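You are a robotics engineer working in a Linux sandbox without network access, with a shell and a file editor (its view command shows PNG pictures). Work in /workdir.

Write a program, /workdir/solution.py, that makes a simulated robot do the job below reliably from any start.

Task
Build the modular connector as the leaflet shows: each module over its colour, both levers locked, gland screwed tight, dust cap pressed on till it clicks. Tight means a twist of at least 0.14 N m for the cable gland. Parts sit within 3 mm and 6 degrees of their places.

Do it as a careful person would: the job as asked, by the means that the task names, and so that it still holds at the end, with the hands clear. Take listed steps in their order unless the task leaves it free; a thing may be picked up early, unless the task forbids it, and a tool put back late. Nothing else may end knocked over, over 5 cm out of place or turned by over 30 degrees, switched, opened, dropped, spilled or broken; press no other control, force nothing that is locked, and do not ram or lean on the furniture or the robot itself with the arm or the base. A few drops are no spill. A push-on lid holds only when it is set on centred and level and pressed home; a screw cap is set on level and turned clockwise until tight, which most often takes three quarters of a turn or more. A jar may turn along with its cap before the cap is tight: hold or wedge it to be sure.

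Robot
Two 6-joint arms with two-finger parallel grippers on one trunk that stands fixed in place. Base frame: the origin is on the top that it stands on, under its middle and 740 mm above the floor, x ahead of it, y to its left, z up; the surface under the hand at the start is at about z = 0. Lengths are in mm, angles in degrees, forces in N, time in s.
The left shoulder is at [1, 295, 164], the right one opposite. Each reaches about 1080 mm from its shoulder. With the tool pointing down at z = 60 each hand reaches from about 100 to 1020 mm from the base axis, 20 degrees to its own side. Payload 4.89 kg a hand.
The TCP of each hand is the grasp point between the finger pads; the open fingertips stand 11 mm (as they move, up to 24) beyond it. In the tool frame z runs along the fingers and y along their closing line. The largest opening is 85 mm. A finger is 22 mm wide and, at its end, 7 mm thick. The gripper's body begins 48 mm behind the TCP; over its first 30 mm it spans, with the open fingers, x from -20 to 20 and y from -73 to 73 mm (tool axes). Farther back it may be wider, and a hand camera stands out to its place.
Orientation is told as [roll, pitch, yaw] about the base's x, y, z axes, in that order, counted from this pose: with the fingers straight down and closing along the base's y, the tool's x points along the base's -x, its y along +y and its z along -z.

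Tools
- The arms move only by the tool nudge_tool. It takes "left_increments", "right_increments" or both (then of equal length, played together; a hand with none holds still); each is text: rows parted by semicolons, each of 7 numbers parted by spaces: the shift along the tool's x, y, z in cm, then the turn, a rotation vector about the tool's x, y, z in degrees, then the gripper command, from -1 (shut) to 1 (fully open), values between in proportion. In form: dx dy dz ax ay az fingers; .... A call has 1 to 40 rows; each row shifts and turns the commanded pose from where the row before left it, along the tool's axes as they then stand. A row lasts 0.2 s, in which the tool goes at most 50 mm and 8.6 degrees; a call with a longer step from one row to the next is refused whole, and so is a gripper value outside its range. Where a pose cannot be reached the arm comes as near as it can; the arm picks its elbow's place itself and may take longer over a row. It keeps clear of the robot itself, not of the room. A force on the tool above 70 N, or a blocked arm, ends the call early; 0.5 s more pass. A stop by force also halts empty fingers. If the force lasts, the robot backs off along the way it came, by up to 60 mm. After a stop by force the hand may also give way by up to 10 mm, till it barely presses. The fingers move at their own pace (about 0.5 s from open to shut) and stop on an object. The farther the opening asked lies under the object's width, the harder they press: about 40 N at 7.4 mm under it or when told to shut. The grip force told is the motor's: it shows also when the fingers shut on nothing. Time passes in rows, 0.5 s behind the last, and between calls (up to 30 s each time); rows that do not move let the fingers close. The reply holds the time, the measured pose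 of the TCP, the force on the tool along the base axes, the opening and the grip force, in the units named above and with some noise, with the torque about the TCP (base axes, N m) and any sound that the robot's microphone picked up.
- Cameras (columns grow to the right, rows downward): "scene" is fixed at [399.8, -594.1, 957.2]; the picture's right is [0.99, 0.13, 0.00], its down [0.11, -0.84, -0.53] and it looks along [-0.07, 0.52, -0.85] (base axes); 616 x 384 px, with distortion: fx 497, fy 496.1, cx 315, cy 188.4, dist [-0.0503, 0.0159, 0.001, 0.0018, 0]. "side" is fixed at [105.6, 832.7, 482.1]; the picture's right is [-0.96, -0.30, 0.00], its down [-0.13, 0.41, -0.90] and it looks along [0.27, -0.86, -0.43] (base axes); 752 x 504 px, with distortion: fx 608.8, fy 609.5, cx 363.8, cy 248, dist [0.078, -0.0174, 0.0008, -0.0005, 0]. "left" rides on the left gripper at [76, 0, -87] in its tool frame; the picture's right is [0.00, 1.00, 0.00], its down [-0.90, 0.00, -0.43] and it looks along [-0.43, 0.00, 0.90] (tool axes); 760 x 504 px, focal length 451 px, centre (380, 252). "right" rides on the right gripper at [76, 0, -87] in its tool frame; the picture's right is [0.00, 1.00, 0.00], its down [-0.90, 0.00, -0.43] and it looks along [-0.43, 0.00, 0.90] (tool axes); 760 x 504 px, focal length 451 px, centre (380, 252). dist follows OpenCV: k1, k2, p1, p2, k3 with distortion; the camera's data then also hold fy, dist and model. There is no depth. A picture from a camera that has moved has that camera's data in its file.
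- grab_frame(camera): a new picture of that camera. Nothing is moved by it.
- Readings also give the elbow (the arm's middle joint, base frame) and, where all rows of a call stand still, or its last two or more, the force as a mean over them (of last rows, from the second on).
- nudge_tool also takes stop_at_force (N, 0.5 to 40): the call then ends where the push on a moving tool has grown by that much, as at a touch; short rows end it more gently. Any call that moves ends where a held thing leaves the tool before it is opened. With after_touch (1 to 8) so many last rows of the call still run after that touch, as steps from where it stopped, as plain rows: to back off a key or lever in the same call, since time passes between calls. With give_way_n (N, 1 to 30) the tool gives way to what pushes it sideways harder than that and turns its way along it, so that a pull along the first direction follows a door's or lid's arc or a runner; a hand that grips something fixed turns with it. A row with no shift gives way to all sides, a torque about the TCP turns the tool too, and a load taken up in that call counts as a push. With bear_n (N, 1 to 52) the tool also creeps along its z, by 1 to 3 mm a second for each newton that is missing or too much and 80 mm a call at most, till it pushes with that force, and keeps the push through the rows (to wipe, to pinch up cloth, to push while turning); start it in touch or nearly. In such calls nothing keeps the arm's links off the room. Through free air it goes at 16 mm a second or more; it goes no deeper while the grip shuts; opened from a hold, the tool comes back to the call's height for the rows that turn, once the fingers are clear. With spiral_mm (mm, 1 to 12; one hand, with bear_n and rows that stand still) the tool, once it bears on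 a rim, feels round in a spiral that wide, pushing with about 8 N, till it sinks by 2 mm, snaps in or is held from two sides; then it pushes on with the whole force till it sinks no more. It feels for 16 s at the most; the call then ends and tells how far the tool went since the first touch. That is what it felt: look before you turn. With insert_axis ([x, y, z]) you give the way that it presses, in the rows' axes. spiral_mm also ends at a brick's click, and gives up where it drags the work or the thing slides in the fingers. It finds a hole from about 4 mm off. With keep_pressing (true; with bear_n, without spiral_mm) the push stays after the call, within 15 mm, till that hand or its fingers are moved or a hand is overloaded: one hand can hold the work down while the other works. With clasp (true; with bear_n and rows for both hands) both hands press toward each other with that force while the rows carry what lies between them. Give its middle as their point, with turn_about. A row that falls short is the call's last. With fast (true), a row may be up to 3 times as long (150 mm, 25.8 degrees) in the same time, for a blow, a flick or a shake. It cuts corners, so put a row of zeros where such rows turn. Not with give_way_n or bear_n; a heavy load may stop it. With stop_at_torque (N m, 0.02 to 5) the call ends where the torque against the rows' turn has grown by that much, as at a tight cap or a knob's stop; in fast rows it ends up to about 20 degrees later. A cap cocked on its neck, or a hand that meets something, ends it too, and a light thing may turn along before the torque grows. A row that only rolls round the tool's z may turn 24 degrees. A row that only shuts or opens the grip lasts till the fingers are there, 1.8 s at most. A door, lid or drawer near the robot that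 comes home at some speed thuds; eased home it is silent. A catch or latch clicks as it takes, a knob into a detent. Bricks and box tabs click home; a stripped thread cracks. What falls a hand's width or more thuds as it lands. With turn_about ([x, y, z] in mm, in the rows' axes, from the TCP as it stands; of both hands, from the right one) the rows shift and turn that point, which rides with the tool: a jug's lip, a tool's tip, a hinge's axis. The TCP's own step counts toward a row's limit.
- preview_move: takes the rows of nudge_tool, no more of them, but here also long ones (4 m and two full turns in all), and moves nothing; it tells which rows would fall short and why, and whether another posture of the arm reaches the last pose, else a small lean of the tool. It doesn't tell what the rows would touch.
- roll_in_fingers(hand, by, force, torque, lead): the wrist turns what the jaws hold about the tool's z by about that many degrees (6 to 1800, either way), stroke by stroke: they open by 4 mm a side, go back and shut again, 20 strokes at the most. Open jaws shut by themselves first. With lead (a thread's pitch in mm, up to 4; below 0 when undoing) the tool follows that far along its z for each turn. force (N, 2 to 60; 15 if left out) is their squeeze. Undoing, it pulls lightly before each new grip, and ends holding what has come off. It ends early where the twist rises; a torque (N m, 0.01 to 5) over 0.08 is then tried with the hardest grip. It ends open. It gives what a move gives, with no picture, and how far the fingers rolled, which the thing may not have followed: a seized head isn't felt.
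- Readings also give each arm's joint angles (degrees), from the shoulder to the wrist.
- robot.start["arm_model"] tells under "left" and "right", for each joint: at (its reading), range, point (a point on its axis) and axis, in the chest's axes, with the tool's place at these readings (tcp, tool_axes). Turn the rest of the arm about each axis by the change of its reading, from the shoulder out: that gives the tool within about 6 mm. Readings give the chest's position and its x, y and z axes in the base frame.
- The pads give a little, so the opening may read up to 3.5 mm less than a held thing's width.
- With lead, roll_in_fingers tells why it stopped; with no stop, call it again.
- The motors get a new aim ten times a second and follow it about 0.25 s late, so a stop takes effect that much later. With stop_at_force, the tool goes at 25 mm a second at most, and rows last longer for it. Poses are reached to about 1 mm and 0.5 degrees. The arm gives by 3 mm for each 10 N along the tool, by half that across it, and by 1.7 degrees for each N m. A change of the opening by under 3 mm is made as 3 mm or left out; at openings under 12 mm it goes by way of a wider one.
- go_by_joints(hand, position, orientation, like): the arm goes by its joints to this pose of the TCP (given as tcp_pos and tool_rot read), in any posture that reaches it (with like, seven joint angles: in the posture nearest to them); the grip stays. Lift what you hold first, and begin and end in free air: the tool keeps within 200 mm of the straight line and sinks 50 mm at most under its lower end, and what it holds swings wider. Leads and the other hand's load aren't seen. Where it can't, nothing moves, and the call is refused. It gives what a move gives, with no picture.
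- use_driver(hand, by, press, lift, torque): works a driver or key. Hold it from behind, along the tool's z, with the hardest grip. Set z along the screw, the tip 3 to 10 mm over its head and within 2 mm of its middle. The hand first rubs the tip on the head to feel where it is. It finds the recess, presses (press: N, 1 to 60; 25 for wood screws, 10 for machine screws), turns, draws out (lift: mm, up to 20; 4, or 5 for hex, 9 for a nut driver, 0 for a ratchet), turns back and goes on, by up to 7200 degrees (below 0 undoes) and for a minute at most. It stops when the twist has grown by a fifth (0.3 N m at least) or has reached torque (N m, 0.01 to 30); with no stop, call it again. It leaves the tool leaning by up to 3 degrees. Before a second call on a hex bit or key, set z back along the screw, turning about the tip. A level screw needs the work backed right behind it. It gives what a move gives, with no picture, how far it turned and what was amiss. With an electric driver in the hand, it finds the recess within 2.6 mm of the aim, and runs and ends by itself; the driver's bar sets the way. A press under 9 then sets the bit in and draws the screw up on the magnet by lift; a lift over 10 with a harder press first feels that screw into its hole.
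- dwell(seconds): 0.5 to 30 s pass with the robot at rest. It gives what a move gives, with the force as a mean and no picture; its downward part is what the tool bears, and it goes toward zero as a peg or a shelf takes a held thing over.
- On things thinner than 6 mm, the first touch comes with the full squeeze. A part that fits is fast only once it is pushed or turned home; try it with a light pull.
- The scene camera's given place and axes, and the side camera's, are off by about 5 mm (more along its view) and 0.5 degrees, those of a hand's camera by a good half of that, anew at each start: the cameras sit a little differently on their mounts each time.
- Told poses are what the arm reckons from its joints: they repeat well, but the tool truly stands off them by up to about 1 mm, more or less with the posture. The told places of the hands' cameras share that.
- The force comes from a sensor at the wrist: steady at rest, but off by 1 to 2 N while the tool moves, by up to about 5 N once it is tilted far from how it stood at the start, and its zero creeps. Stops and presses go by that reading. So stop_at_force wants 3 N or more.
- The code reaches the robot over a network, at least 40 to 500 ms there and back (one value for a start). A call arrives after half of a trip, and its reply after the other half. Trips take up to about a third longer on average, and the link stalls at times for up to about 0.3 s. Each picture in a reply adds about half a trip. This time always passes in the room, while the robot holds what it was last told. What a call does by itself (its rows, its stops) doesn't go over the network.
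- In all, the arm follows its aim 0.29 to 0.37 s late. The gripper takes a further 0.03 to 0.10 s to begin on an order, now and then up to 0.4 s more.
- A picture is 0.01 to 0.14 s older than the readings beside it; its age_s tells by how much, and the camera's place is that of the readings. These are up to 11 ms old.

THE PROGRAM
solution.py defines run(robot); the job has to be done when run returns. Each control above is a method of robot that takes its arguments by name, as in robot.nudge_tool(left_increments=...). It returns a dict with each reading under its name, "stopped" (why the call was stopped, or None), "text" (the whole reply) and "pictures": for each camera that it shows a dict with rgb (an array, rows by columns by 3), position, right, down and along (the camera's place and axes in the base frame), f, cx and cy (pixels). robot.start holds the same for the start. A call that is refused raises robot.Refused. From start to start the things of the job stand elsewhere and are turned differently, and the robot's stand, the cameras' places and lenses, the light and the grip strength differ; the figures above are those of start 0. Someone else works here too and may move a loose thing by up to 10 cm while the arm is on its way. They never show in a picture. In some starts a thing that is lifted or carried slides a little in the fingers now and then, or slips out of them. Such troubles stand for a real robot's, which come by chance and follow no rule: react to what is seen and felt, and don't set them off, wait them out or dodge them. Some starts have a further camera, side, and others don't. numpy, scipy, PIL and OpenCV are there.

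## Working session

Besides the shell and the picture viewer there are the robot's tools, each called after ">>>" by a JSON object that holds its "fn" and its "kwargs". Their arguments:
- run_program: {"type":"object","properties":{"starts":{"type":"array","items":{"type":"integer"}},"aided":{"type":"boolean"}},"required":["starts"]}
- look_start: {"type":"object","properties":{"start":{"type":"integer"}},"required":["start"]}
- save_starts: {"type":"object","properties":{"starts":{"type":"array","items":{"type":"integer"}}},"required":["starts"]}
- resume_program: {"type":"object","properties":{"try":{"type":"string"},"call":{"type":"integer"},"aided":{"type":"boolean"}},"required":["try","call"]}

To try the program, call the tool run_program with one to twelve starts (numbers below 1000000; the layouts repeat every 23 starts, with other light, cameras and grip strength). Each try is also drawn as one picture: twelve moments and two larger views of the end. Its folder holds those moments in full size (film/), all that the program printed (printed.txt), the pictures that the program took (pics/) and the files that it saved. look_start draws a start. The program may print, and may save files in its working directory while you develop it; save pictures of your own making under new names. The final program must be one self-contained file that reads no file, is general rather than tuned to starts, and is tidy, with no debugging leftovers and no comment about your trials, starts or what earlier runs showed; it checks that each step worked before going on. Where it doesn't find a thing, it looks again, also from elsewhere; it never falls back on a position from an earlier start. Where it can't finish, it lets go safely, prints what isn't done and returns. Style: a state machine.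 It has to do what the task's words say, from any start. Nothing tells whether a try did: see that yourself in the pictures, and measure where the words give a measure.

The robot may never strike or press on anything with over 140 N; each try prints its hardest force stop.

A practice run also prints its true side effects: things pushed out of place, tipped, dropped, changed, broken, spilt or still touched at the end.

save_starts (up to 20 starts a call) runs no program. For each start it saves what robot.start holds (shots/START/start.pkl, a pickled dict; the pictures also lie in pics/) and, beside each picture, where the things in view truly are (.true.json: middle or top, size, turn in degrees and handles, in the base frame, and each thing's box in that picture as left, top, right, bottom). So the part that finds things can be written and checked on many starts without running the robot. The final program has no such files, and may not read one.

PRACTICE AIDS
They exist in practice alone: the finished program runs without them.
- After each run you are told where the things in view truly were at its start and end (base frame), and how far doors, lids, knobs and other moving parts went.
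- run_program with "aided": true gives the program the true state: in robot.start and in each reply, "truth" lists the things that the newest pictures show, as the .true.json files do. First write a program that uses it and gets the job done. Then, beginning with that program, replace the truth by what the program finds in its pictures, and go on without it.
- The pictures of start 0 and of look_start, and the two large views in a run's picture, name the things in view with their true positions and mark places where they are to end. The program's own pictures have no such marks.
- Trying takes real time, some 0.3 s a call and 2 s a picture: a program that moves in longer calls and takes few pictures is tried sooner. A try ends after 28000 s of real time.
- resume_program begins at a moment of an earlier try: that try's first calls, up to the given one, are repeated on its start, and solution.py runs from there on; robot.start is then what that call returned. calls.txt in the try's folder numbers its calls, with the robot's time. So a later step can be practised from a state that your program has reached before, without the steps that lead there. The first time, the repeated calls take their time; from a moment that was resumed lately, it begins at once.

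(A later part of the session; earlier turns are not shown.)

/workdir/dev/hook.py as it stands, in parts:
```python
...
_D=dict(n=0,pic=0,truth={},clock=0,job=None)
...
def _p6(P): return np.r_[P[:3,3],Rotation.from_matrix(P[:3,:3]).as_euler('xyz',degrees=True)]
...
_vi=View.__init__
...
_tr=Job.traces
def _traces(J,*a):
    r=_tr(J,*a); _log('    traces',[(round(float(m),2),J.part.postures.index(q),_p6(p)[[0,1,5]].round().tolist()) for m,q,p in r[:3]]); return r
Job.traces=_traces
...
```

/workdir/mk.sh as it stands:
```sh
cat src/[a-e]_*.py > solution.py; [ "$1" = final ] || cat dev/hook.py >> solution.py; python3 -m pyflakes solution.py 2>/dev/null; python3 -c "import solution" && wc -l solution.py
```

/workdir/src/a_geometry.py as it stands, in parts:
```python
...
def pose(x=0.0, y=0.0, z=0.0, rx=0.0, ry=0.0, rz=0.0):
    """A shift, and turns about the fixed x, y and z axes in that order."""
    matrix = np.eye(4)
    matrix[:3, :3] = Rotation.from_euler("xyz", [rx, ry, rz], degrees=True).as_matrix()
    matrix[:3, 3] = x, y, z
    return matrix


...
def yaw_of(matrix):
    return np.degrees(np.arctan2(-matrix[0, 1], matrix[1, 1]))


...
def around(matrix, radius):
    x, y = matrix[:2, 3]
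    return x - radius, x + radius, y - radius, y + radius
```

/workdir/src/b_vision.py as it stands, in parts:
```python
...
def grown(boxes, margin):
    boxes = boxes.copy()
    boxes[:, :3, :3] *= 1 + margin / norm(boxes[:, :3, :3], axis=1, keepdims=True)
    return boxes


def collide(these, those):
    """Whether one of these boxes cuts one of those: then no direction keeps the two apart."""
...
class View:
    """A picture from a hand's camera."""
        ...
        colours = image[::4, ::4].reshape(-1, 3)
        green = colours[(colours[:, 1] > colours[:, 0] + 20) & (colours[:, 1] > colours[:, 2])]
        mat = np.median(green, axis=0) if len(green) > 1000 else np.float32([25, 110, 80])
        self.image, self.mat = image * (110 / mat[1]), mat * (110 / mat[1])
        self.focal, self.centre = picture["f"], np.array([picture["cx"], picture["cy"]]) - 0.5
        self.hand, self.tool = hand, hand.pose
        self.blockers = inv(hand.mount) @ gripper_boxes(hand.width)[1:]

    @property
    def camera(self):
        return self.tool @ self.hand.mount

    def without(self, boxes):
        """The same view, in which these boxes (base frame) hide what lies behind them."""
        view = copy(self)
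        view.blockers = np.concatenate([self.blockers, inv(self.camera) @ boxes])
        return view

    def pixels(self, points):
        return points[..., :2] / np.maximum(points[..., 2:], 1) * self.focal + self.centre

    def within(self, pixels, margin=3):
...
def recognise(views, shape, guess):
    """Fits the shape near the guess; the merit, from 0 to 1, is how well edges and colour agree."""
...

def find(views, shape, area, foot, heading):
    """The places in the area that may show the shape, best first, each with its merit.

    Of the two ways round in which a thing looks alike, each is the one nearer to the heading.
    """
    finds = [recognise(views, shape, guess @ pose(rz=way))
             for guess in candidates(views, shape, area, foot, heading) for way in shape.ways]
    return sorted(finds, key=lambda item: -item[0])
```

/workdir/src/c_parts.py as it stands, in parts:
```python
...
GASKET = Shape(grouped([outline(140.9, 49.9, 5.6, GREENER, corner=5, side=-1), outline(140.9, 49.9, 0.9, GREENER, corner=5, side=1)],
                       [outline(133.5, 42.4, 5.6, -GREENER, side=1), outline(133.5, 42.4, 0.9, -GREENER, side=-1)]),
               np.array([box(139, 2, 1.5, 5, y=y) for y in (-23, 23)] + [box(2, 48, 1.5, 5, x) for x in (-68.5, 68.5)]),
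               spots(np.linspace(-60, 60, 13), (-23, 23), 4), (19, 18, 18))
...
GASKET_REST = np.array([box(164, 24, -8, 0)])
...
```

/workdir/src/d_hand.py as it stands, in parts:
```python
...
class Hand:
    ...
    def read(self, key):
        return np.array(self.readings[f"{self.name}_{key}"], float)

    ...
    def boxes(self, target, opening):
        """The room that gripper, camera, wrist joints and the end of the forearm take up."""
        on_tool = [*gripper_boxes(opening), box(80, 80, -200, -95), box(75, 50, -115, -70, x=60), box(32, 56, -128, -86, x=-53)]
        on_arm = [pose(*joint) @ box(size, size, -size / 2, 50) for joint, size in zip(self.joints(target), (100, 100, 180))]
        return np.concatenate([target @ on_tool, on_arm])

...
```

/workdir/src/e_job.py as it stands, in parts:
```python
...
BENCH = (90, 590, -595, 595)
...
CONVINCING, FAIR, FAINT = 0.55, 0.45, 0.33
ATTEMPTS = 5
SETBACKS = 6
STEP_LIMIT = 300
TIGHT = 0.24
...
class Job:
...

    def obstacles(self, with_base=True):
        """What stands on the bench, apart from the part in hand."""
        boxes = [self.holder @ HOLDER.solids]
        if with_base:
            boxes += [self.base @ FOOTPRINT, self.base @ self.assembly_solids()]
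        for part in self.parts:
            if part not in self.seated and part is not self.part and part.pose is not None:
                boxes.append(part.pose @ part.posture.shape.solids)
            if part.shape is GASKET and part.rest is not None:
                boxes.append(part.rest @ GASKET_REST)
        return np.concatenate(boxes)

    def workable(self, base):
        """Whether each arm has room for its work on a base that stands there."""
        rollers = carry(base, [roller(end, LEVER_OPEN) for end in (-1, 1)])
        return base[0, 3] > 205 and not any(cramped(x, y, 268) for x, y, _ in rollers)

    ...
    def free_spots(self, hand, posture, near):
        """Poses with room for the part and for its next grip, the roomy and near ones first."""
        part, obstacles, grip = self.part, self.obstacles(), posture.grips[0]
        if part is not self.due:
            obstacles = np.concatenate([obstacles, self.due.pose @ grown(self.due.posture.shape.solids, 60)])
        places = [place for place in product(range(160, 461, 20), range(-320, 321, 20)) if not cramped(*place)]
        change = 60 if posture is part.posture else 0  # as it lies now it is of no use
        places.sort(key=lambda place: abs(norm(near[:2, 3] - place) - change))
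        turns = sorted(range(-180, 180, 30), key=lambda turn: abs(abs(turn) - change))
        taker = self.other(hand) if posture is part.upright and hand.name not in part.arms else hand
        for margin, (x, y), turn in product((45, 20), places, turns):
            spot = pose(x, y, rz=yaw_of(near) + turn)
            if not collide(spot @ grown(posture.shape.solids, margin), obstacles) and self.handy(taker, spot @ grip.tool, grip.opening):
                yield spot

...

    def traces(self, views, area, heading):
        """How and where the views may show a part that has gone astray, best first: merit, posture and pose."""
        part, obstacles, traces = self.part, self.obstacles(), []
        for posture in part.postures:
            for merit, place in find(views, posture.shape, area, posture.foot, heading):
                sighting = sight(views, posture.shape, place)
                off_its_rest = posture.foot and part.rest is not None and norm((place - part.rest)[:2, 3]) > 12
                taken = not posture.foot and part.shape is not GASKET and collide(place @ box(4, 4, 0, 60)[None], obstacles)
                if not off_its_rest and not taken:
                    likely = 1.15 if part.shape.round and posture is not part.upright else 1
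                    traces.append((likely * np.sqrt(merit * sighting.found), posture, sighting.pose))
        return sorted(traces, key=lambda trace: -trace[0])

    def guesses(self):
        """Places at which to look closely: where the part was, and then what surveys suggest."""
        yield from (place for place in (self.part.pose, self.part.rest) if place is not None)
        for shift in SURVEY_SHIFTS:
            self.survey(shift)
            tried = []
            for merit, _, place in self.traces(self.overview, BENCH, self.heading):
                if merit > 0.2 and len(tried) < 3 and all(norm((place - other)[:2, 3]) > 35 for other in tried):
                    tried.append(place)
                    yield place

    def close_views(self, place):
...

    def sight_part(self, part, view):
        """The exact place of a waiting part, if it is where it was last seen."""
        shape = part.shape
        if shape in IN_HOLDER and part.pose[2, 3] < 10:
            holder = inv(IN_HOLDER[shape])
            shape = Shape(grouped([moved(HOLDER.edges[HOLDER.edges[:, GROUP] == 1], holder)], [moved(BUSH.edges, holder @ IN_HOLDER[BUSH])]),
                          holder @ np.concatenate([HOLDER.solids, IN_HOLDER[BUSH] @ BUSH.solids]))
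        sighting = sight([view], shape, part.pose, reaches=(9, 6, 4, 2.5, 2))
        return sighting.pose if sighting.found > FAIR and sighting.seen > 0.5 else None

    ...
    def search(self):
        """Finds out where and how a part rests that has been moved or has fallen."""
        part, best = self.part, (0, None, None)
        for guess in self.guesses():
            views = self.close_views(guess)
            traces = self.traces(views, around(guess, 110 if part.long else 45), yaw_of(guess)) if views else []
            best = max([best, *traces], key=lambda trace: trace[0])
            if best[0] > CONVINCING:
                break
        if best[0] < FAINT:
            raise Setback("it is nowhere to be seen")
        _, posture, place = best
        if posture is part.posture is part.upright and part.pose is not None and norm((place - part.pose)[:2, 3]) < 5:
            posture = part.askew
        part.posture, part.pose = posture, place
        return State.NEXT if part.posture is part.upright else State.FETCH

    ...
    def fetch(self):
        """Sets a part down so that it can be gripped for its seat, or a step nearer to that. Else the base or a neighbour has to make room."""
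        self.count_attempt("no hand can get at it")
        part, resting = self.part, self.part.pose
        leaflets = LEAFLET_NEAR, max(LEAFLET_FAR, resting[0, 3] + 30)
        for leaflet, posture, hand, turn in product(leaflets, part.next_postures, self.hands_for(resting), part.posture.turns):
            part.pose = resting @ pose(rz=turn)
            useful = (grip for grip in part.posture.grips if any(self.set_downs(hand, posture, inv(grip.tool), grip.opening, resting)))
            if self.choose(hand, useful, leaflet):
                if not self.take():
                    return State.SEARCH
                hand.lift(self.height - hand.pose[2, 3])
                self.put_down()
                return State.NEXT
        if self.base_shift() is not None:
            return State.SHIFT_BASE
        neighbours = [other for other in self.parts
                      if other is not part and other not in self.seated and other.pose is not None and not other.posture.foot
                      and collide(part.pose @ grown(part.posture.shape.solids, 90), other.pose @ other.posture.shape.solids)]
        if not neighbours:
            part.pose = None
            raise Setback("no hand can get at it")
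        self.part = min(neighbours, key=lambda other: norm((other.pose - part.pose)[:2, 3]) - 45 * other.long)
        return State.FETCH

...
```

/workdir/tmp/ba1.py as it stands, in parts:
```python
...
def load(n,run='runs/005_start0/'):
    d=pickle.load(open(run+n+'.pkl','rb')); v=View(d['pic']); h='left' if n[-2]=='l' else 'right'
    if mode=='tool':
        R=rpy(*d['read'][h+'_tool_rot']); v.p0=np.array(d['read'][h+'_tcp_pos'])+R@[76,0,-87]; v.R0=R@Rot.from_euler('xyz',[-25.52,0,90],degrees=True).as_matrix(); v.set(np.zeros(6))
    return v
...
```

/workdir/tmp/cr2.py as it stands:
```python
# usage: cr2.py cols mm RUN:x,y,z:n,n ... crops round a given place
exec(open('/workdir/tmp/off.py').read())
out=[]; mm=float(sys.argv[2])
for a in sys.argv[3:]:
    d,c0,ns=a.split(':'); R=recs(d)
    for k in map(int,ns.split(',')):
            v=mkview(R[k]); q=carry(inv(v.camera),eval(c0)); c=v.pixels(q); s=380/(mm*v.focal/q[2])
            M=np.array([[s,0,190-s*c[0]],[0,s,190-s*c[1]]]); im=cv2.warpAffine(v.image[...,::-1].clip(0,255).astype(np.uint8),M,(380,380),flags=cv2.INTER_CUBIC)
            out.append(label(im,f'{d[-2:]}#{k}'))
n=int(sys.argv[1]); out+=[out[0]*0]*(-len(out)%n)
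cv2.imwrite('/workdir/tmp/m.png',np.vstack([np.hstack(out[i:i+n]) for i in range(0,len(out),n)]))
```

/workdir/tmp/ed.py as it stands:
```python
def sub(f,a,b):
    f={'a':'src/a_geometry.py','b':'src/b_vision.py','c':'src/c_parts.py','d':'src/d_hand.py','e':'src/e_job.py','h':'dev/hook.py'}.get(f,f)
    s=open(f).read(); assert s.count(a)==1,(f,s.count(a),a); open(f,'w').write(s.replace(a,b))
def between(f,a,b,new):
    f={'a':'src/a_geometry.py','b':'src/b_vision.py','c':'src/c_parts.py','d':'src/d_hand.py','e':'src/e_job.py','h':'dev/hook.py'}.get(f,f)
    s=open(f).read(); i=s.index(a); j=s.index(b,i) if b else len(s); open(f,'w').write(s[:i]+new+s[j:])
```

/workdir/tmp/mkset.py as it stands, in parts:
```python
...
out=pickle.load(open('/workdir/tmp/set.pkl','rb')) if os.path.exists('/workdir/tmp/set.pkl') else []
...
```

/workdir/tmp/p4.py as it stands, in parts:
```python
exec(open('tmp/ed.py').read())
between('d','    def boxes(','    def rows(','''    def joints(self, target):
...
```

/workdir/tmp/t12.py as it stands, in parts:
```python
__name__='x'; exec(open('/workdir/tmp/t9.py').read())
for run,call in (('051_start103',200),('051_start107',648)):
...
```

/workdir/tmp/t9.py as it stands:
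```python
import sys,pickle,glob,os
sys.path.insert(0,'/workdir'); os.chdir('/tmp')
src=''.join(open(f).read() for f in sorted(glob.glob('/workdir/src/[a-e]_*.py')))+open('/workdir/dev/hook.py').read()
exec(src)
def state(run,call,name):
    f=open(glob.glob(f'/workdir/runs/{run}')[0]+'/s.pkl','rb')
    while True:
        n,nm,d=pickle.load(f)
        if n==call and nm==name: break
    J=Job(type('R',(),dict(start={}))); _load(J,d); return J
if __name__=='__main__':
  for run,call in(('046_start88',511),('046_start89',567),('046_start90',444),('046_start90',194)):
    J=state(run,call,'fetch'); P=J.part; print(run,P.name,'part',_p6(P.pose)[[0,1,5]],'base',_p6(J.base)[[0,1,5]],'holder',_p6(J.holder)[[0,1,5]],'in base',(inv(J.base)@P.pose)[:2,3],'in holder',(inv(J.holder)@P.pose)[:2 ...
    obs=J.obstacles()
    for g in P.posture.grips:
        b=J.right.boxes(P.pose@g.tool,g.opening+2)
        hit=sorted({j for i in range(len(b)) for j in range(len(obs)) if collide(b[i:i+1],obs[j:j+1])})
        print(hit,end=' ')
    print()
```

```bash
cd /workdir; for r in 056_start121 056_start118 056_start120; do grep -v "^     p\|^   pic" runs/$r/log.txt | grep -B4 "left the tool" | grep "^     \." | cut -c6-130; echo; done; python3 tmp/cr2.py 5 130 056_start119:464,-122,6:28,46,58 056_start119:465,-183,8:88,103 056_start120:396,-160,6:28,52 056_start122:441,0,6:52 056_start119:188,99,20:208,207
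```

```text
. 965 1295.9 l [242.3,-260.8,41.4] [0.0,-29.9,108.9] [-0.1,-4.3,0.7] T -0.07 w 35.7 32.8   
. 966 1297.8 l [243.3,-260.7,149.3] [0.0,-29.9,108.9] [0.6,-3.4,-0.7] T -0.02 w 35.7 32.8   
. 969 1308.9 l [380.1,73.3,150.4] [-0.8,59.9,-125.6] [1.8,-3.8,-3.9] T 0.49 w 35.7 32.3   
. 970 1310.4 l [383.1,82.3,73.1] [-0.3,62.2,-131.4] [1.3,-3.8,-3.4] T 0.5 w 35.7 31.6   
. 971 1313.0 l [383.4,81.7,43.2] [-0.3,62.2,-131.3] [1.5,-3.4,-2.9] T 0.5 w 0.0 25.2 {'stop_at_force': 5} STOP stopped in row
. 1058 1426.2 l [403.9,103.3,79.4] [0.0,0.1,49.0] [0.2,0.1,0.1] T -0.02 w 51.9 0.2   
. 1059 1427.5 l [403.2,102.9,79.8] [0.2,0.1,48.9] [0.9,-0.5,-0.7] T -0.02 w 51.9 0.0   
. 1060 1429.8 l [403.3,102.7,44.2] [0.2,0.0,48.9] [0.5,-0.2,0.3] T 0.0 w 51.9 0.0 {'stop_at_force': 8}  
. 1061 1431.3 l [403.3,102.7,44.2] [0.2,0.0,48.9] [0.4,-0.3,-0.4] T 0.0 w 38.1 32.4   
. 1063 1433.4 l [403.0,103.1,150.0] [0.1,0.0,48.9] [0.3,-0.8,-0.7] T -0.04 w 0.0 26.3  STOP stopped in row 5 (left hand): the
. 1142 1532.5 l [424.0,77.2,76.7] [0.2,-30.4,62.8] [0.5,-3.7,-1.1] T 0.16 w 48.0 0.0   
. 1143 1534.8 l [424.5,76.9,41.8] [0.2,-30.4,62.9] [0.6,-2.9,-0.8] T 0.15 w 48.0 0.1 {'stop_at_force': 8}  
. 1144 1536.3 l [424.5,76.8,42.2] [0.2,-30.4,62.9] [0.9,-2.9,0.7] T 0.14 w 35.7 32.8   
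. 1145 1538.2 l [423.5,77.4,149.6] [0.1,-30.3,62.9] [0.4,-3.4,-1.1] T 0.14 w 35.7 32.4   
. 1148 1547.9 l [379.3,86.6,72.6] [0.2,61.8,-146.8] [1.5,-1.6,-2.9] T 0.32 w 0.0 24.3  STOP stopped in row 39 (left hand): th
. 1159 1561.7 l [392.9,-166.6,79.5] [-0.1,0.2,-89.8] [0.6,-0.1,-0.4] T -0.02 w 51.9 0.2   
. 1160 1564.1 l [393.1,-166.3,44.2] [-0.1,0.1,-89.8] [1.1,0.4,-0.7] T -0.01 w 51.9 0.0 {'stop_at_force': 8}  
. 1161 1565.6 l [393.0,-166.4,44.3] [-0.2,0.1,-89.8] [-0.3,1.4,2.5] T -0.03 w 38.1 32.9   
. 1163 1567.6 l [392.7,-166.4,137.4] [-0.1,0.1,-89.8] [1.2,-0.8,0.1] T -0.03 w 0.0 24.6  STOP stopped in row 5 (left hand): t

. 233 373.5 r [321.8,-56.5,60.2] [-0.4,0.2,-118.6] [0.0,0.4,-0.6] T 0.01 w 23.2 0.0   
. 234 376.0 r [321.5,-56.4,24.0] [-0.3,0.2,-118.6] [0.8,0.1,1.2] T 0.04 w 23.6 0.5 {'stop_at_force': 8}  
. 235 377.6 r [321.4,-56.5,24.3] [-0.3,0.2,-118.6] [0.5,-0.3,1.2] T 0.03 w 10.5 22.1   
. 236 379.7 r [321.0,-56.0,149.7] [-0.3,0.2,-118.6] [0.0,0.2,-0.3] T 0.0 w 10.5 21.8   
. 239 385.8 r [456.8,20.0,74.2] [-0.1,-0.1,1.4] [0.0,0.6,0.2] T 0.01 w 0.0 15.4  STOP stopped in row 18 (right hand): the hel
. 319 489.6 r [500.1,16.1,60.7] [0.4,45.1,172.0] [-1.4,2.2,0.6] T -0.24 w 23.9 0.0   
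. 320 491.0 r [501.0,16.1,61.5] [-0.1,44.9,171.3] [-1.4,1.7,0.7] T -0.2 w 23.9 0.0   
. 321 493.5 r [501.1,16.5,24.8] [-0.1,45.0,171.3] [-1.2,1.4,1.2] T -0.15 w 23.9 0.0 {'stop_at_force': 8}  
. 322 495.0 r [500.9,16.5,25.0] [0.0,45.0,171.3] [-1.5,1.4,1.7] T -0.15 w 10.8 22.0   
. 323 496.9 r [500.7,16.4,149.5] [0.0,44.9,171.4] [-1.6,1.7,0.5] T -0.19 w 0.0 17.3  STOP stopped in row 5 (right hand): the 

. 578 825.4 r [423.8,-195.7,170.7] [0.2,-29.9,103.0] [-1.2,0.9,-0.3] T -0.02 w 47.1 0.0   
. 579 827.0 r [422.8,-196.1,77.6] [-0.3,-30.0,103.6] [-1.1,0.3,0.3] T 0.01 w 47.1 0.1   
. 580 829.2 r [422.6,-195.6,40.9] [-0.2,-30.0,103.5] [-1.0,0.0,0.2] T 0.01 w 47.1 0.0 {'stop_at_force': 8}  
. 581 830.5 r [422.6,-195.7,41.2] [-0.2,-30.0,103.5] [-0.5,0.4,0.3] T 0.05 w 35.7 28.2   
. 582 832.2 r [422.7,-195.9,149.9] [-0.2,-30.2,103.3] [-1.1,0.4,-0.3] T 0.0 w 0.0 22.2  STOP stopped in row 5 (right hand): t
. 843 1169.9 l [375.3,-335.2,80.4] [-0.3,0.0,-76.6] [-1.1,-0.1,1.3] T 0.0 w 51.9 0.2   
. 844 1172.1 l [375.9,-335.6,43.9] [-0.3,0.0,-76.6] [-0.9,-0.2,1.2] T 0.01 w 51.9 0.1 {'stop_at_force': 8}  
. 845 1173.5 l [375.7,-335.5,43.8] [-0.1,-0.2,-76.7] [-1.0,-0.4,1.3] T 0.0 w 38.1 29.5   
. 847 1175.3 l [375.8,-335.9,147.9] [-0.1,-0.3,-76.7] [-1.3,-0.5,0.9] T 0.01 w 0.0 21.1  STOP stopped in row 5 (left hand): t
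```

View /workdir/tmp/m.png

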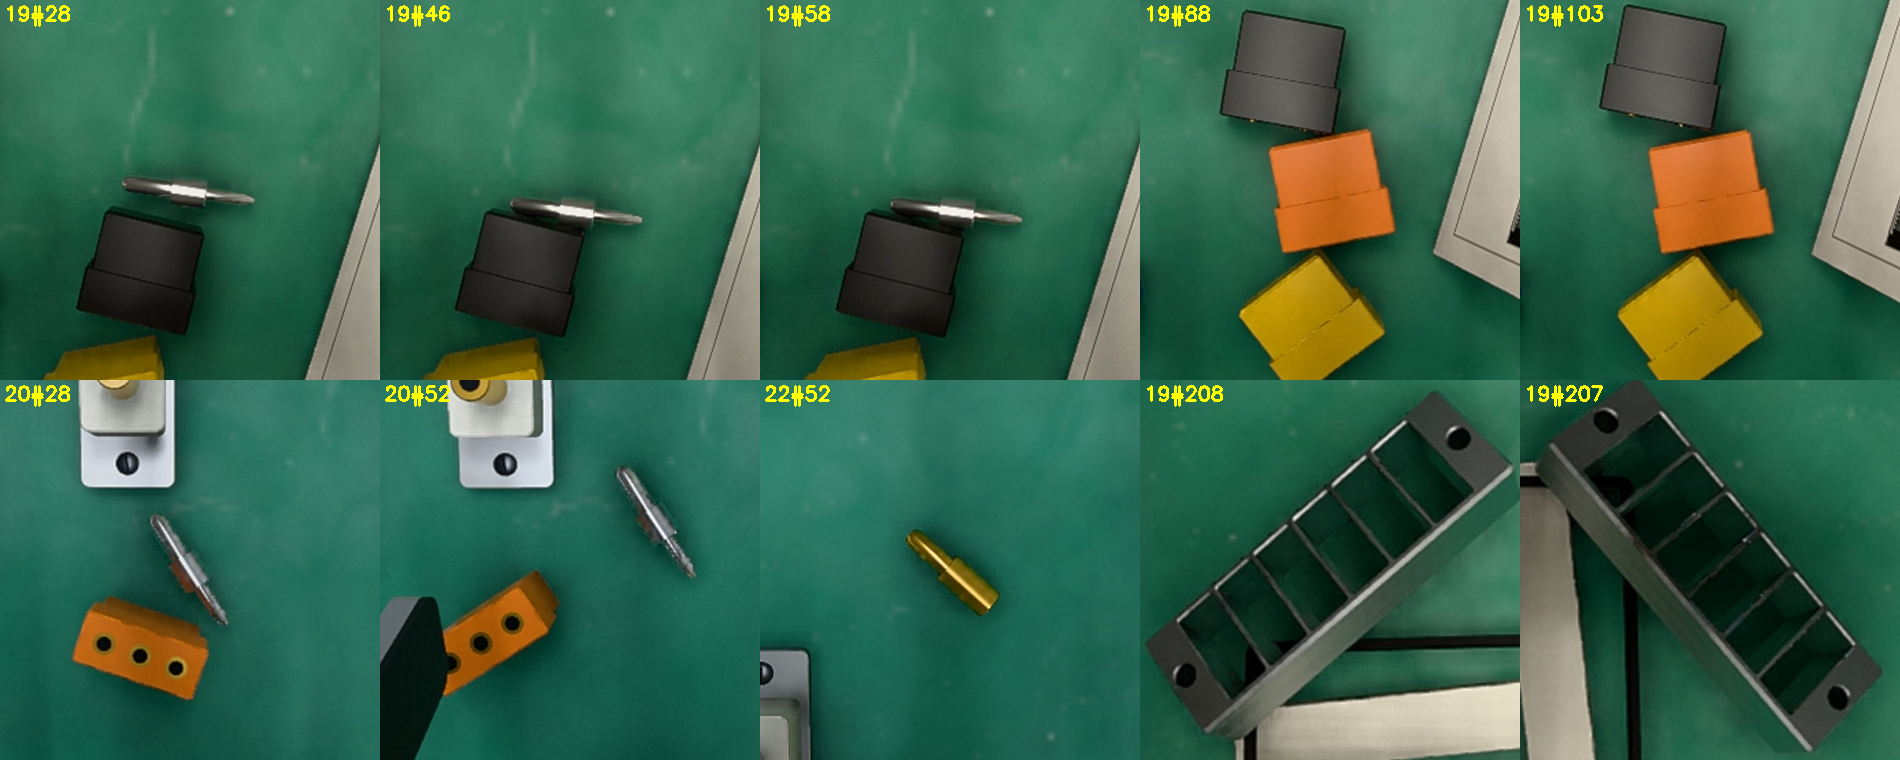

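```bash
cd /workdir; python3 - <<'E'
exec(open('tmp/ed.py').read())
sub('e','''    def traces(self, views, area, heading):
        """How and where the views may show a part that has gone astray, best first: merit, posture and pose."""
        part, obstacles, traces = self.part, self.obstacles(), []
''','''    def traces(self, part, views, area, heading):
        """How and where the views may show a part that has gone astray, best first: merit, posture and pose."""
        obstacles, traces = self.obstacles(), []
''')
sub('e','''self.traces(self.overview, BENCH, self.heading):''','''self.traces(self.part, self.overview, BENCH, self.heading):''')
sub('e','''    def sight_part(self, part, view):''','''    def check_neighbours(self, views, place):
        """A falling part may have knocked small ones aside or over."""
        for other in self.neighbours(place):
            if not other.long and recognise(views, other.posture.shape, other.pose)[0] < CONVINCING:
                known, other.pose = (CONVINCING, other.posture, other.pose), None
                _, other.posture, other.pose = best_of(known, *self.traces(other, views, around(known[2], 60), self.heading))

    def sight_part(self, part, view):''')
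sub('e','''    def workable(self, base):''','''    def neighbours(self, place):
        """The parts that lie on the bench near that place of the part in hand."""
        room = place @ grown(self.part.posture.shape.solids, 90)
        return [other for other in self.loose if not other.posture.foot and collide(room, other.solids)]

    def workable(self, base):''')
sub('e','''        for part in self.parts:
            if part not in self.seated and part is not self.part and part.pose is not None:
                boxes.append(part.pose @ part.posture.shape.solids)
            if part.shape is GASKET and part.rest is not None:
                boxes.append(part.rest @ GASKET_REST)
        return np.concatenate(boxes)
''','''        boxes += [part.rest @ GASKET_REST for part in self.parts if part.shape is GASKET and part.rest is not None]
        return np.concatenate(boxes + [part.solids for part in self.loose])
''')
sub('e','''    def obstacles(self, with_base=True):''','''    @property
    def loose(self):
        """The other parts that still wait, as far as their places are known."""
        return [part for part in self.parts if part not in self.seated and part is not self.part and part.pose is not None]

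    def obstacles(self, with_base=True):''')
sub('c','''    @property
    def next_postures(self):''','''    @property
    def solids(self):
        return self.pose @ self.posture.shape.solids

    @property
    def next_postures(self):''')
sub('e','''self.due.pose @ grown(self.due.posture.shape.solids, 60)''','''grown(self.due.solids, 60)''')
between('e','''        neighbours = [other for other in self.parts
''','''        if not neighbours:''','''        neighbours = self.neighbours(resting)
''')
sub('e','''            views = self.close_views(guess)
            traces = self.traces(views, around(guess, 110 if part.long else 45), yaw_of(guess)) if views else []
            best = max([best, *traces], key=lambda trace: trace[0])
            if best[0] > CONVINCING:
''','''            views = self.close_views(guess)
            if views:
                self.check_neighbours(views, guess)
                best = best_of(best, *self.traces(part, views, around(guess, 110 if part.long else 45), yaw_of(guess)))
            if best[0] > CONVINCING:
''')
sub('b','''def find(views, shape, area, foot, heading):''','''def best_of(*finds):
    return max(finds, key=lambda item: item[0])


def find(views, shape, area, foot, heading):''')
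sub('e','''SETBACKS = 6
STEP_LIMIT = 300''','''SETBACKS = 9
STEP_LIMIT = 400''')
sub('h','''def _traces(J,*a):
    r=_tr(J,*a); _log('    traces',[(round(float(m),2),J.part.postures.index(q),''','''def _traces(J,P,*a):
    r=_tr(J,P,*a); _log('    traces' if P is J.part else '    other '+P.name,[(round(float(m),2),P.postures.index(q),''')
E
sh mk.sh; cat > tmp/t13.py <<'E'
__name__='x'; exec(open('/workdir/tmp/t9.py').read())
import time
_log=print
def views(run,ns,J):
    f=open(f'/workdir/runs/{run}/v.pkl','rb'); out=[]
    while len(out)<len(ns):
        r=pickle.load(f)
        if r['n'] in ns:
            p=dict(r['pic']); p['rgb']=cv2.imdecode(p['png'],1)[...,::-1]
            H=type('H',(),dict(pose=r['tool'],mount=r['mount'],width=r['width'],calibrated=True))
            v=View.__new__(View); _vi(v,p,H); v.n=r['n']; out.append(v)
    return out
_D['state']='search'
for run,call,ns in(('056_start119',121,(26,27,28)),('056_start119',448,(86,87,88)),('056_start120',119,(26,27,28))):
    J=state(run,call,'fetch'); V=views(run,ns,J); t=time.time()
    print(run,J.part.name,[(o.name,_p6(o.pose)[[0,1,5]].round()) for o in J.neighbours(J.part.pose)])
    N=J.neighbours(J.part.pose); J.check_neighbours(V,J.part.pose); print(' ->',[(o.name,o.postures.index(o.posture),_p6(o.pose)[[0,1,5]].round()) for o in N],round(time.time()-t,1))
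E
python3 tmp/t13.py
```

```text
1792 solution.py
056_start119 guide pin [('black module', array([ 433., -137.,  -60.])), ('orange module', array([ 376., -158.,  -90.])), ('blue module', array([ 379., -218.,  -77.])), ('yellow module', array([ 437., -183.,  -86.]))]
    other black module [(0.76, 1, [448.0, -149.0, -103.0]), (0.56, 1, [450.0, -149.0, 77.0]), (0.54, 1, [449.0, -150.0, 170.0])]
    other yellow module [(0.76, 0, [437.0, -186.0, -78.0]), (0.46, 0, [445.0, -184.0, -79.0]), (0.45, 2, [436.0, -186.0, -78.0])]
 -> [('black module', 1, array([ 448., -149., -103.])), ('orange module', 0, array([ 376., -158.,  -90.])), ('blue module', 0, array([ 379., -218.,  -77.])), ('yellow module', 0, array([ 437., -186.,  -78.]))] 5.8
056_start119 orange module [('black module', array([ 433., -137.,  -60.])), ('blue module', array([ 379., -218.,  -77.])), ('yellow module', array([ 437., -183.,  -86.]))]
    other black module [(0.77, 1, [450.0, -144.0, -100.0]), (0.62, 1, [451.0, -144.0, -9.0]), (0.62, 1, [450.0, -143.0, 166.0])]
    other yellow module [(0.86, 1, [457.0, -228.0, -52.0]), (0.59, 1, [456.0, -229.0, 128.0]), (0.49, 1, [457.0, -228.0, -147.0])]
 -> [('black module', 1, array([ 450., -144., -100.])), ('blue module', 0, array([ 379., -218.,  -77.])), ('yellow module', 1, array([ 457., -228.,  -52.]))] 5.6
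056_start120 guide pin [('black module', array([ 483., -109., -119.])), ('orange module', array([ 380., -182., -109.])), ('yellow module', array([ 415., -265., -124.]))]
 -> [('black module', 0, array([ 483., -109., -119.])), ('orange module', 0, array([ 380., -182., -109.])), ('yellow module', 0, array([ 415., -265., -124.]))] 0.1
```

```bash
cd /workdir && ls && wc -l src/*.py && cat mk.sh && ls bak
```

```text
bak
dev
mk.sh
pics
runs
shots
solution.py
src
start0
tmp
   80 src/a_geometry.py
  355 src/b_vision.py
  257 src/c_parts.py
  209 src/d_hand.py
  813 src/e_job.py
 1714 total
cat src/[a-e]_*.py > solution.py; [ "$1" = final ] || cat dev/hook.py >> solution.py; python3 -m pyflakes solution.py 2>/dev/null; python3 -c "import solution" && wc -l solution.py
src_039
src_045
src_048
src_051
src_053
src_055
```

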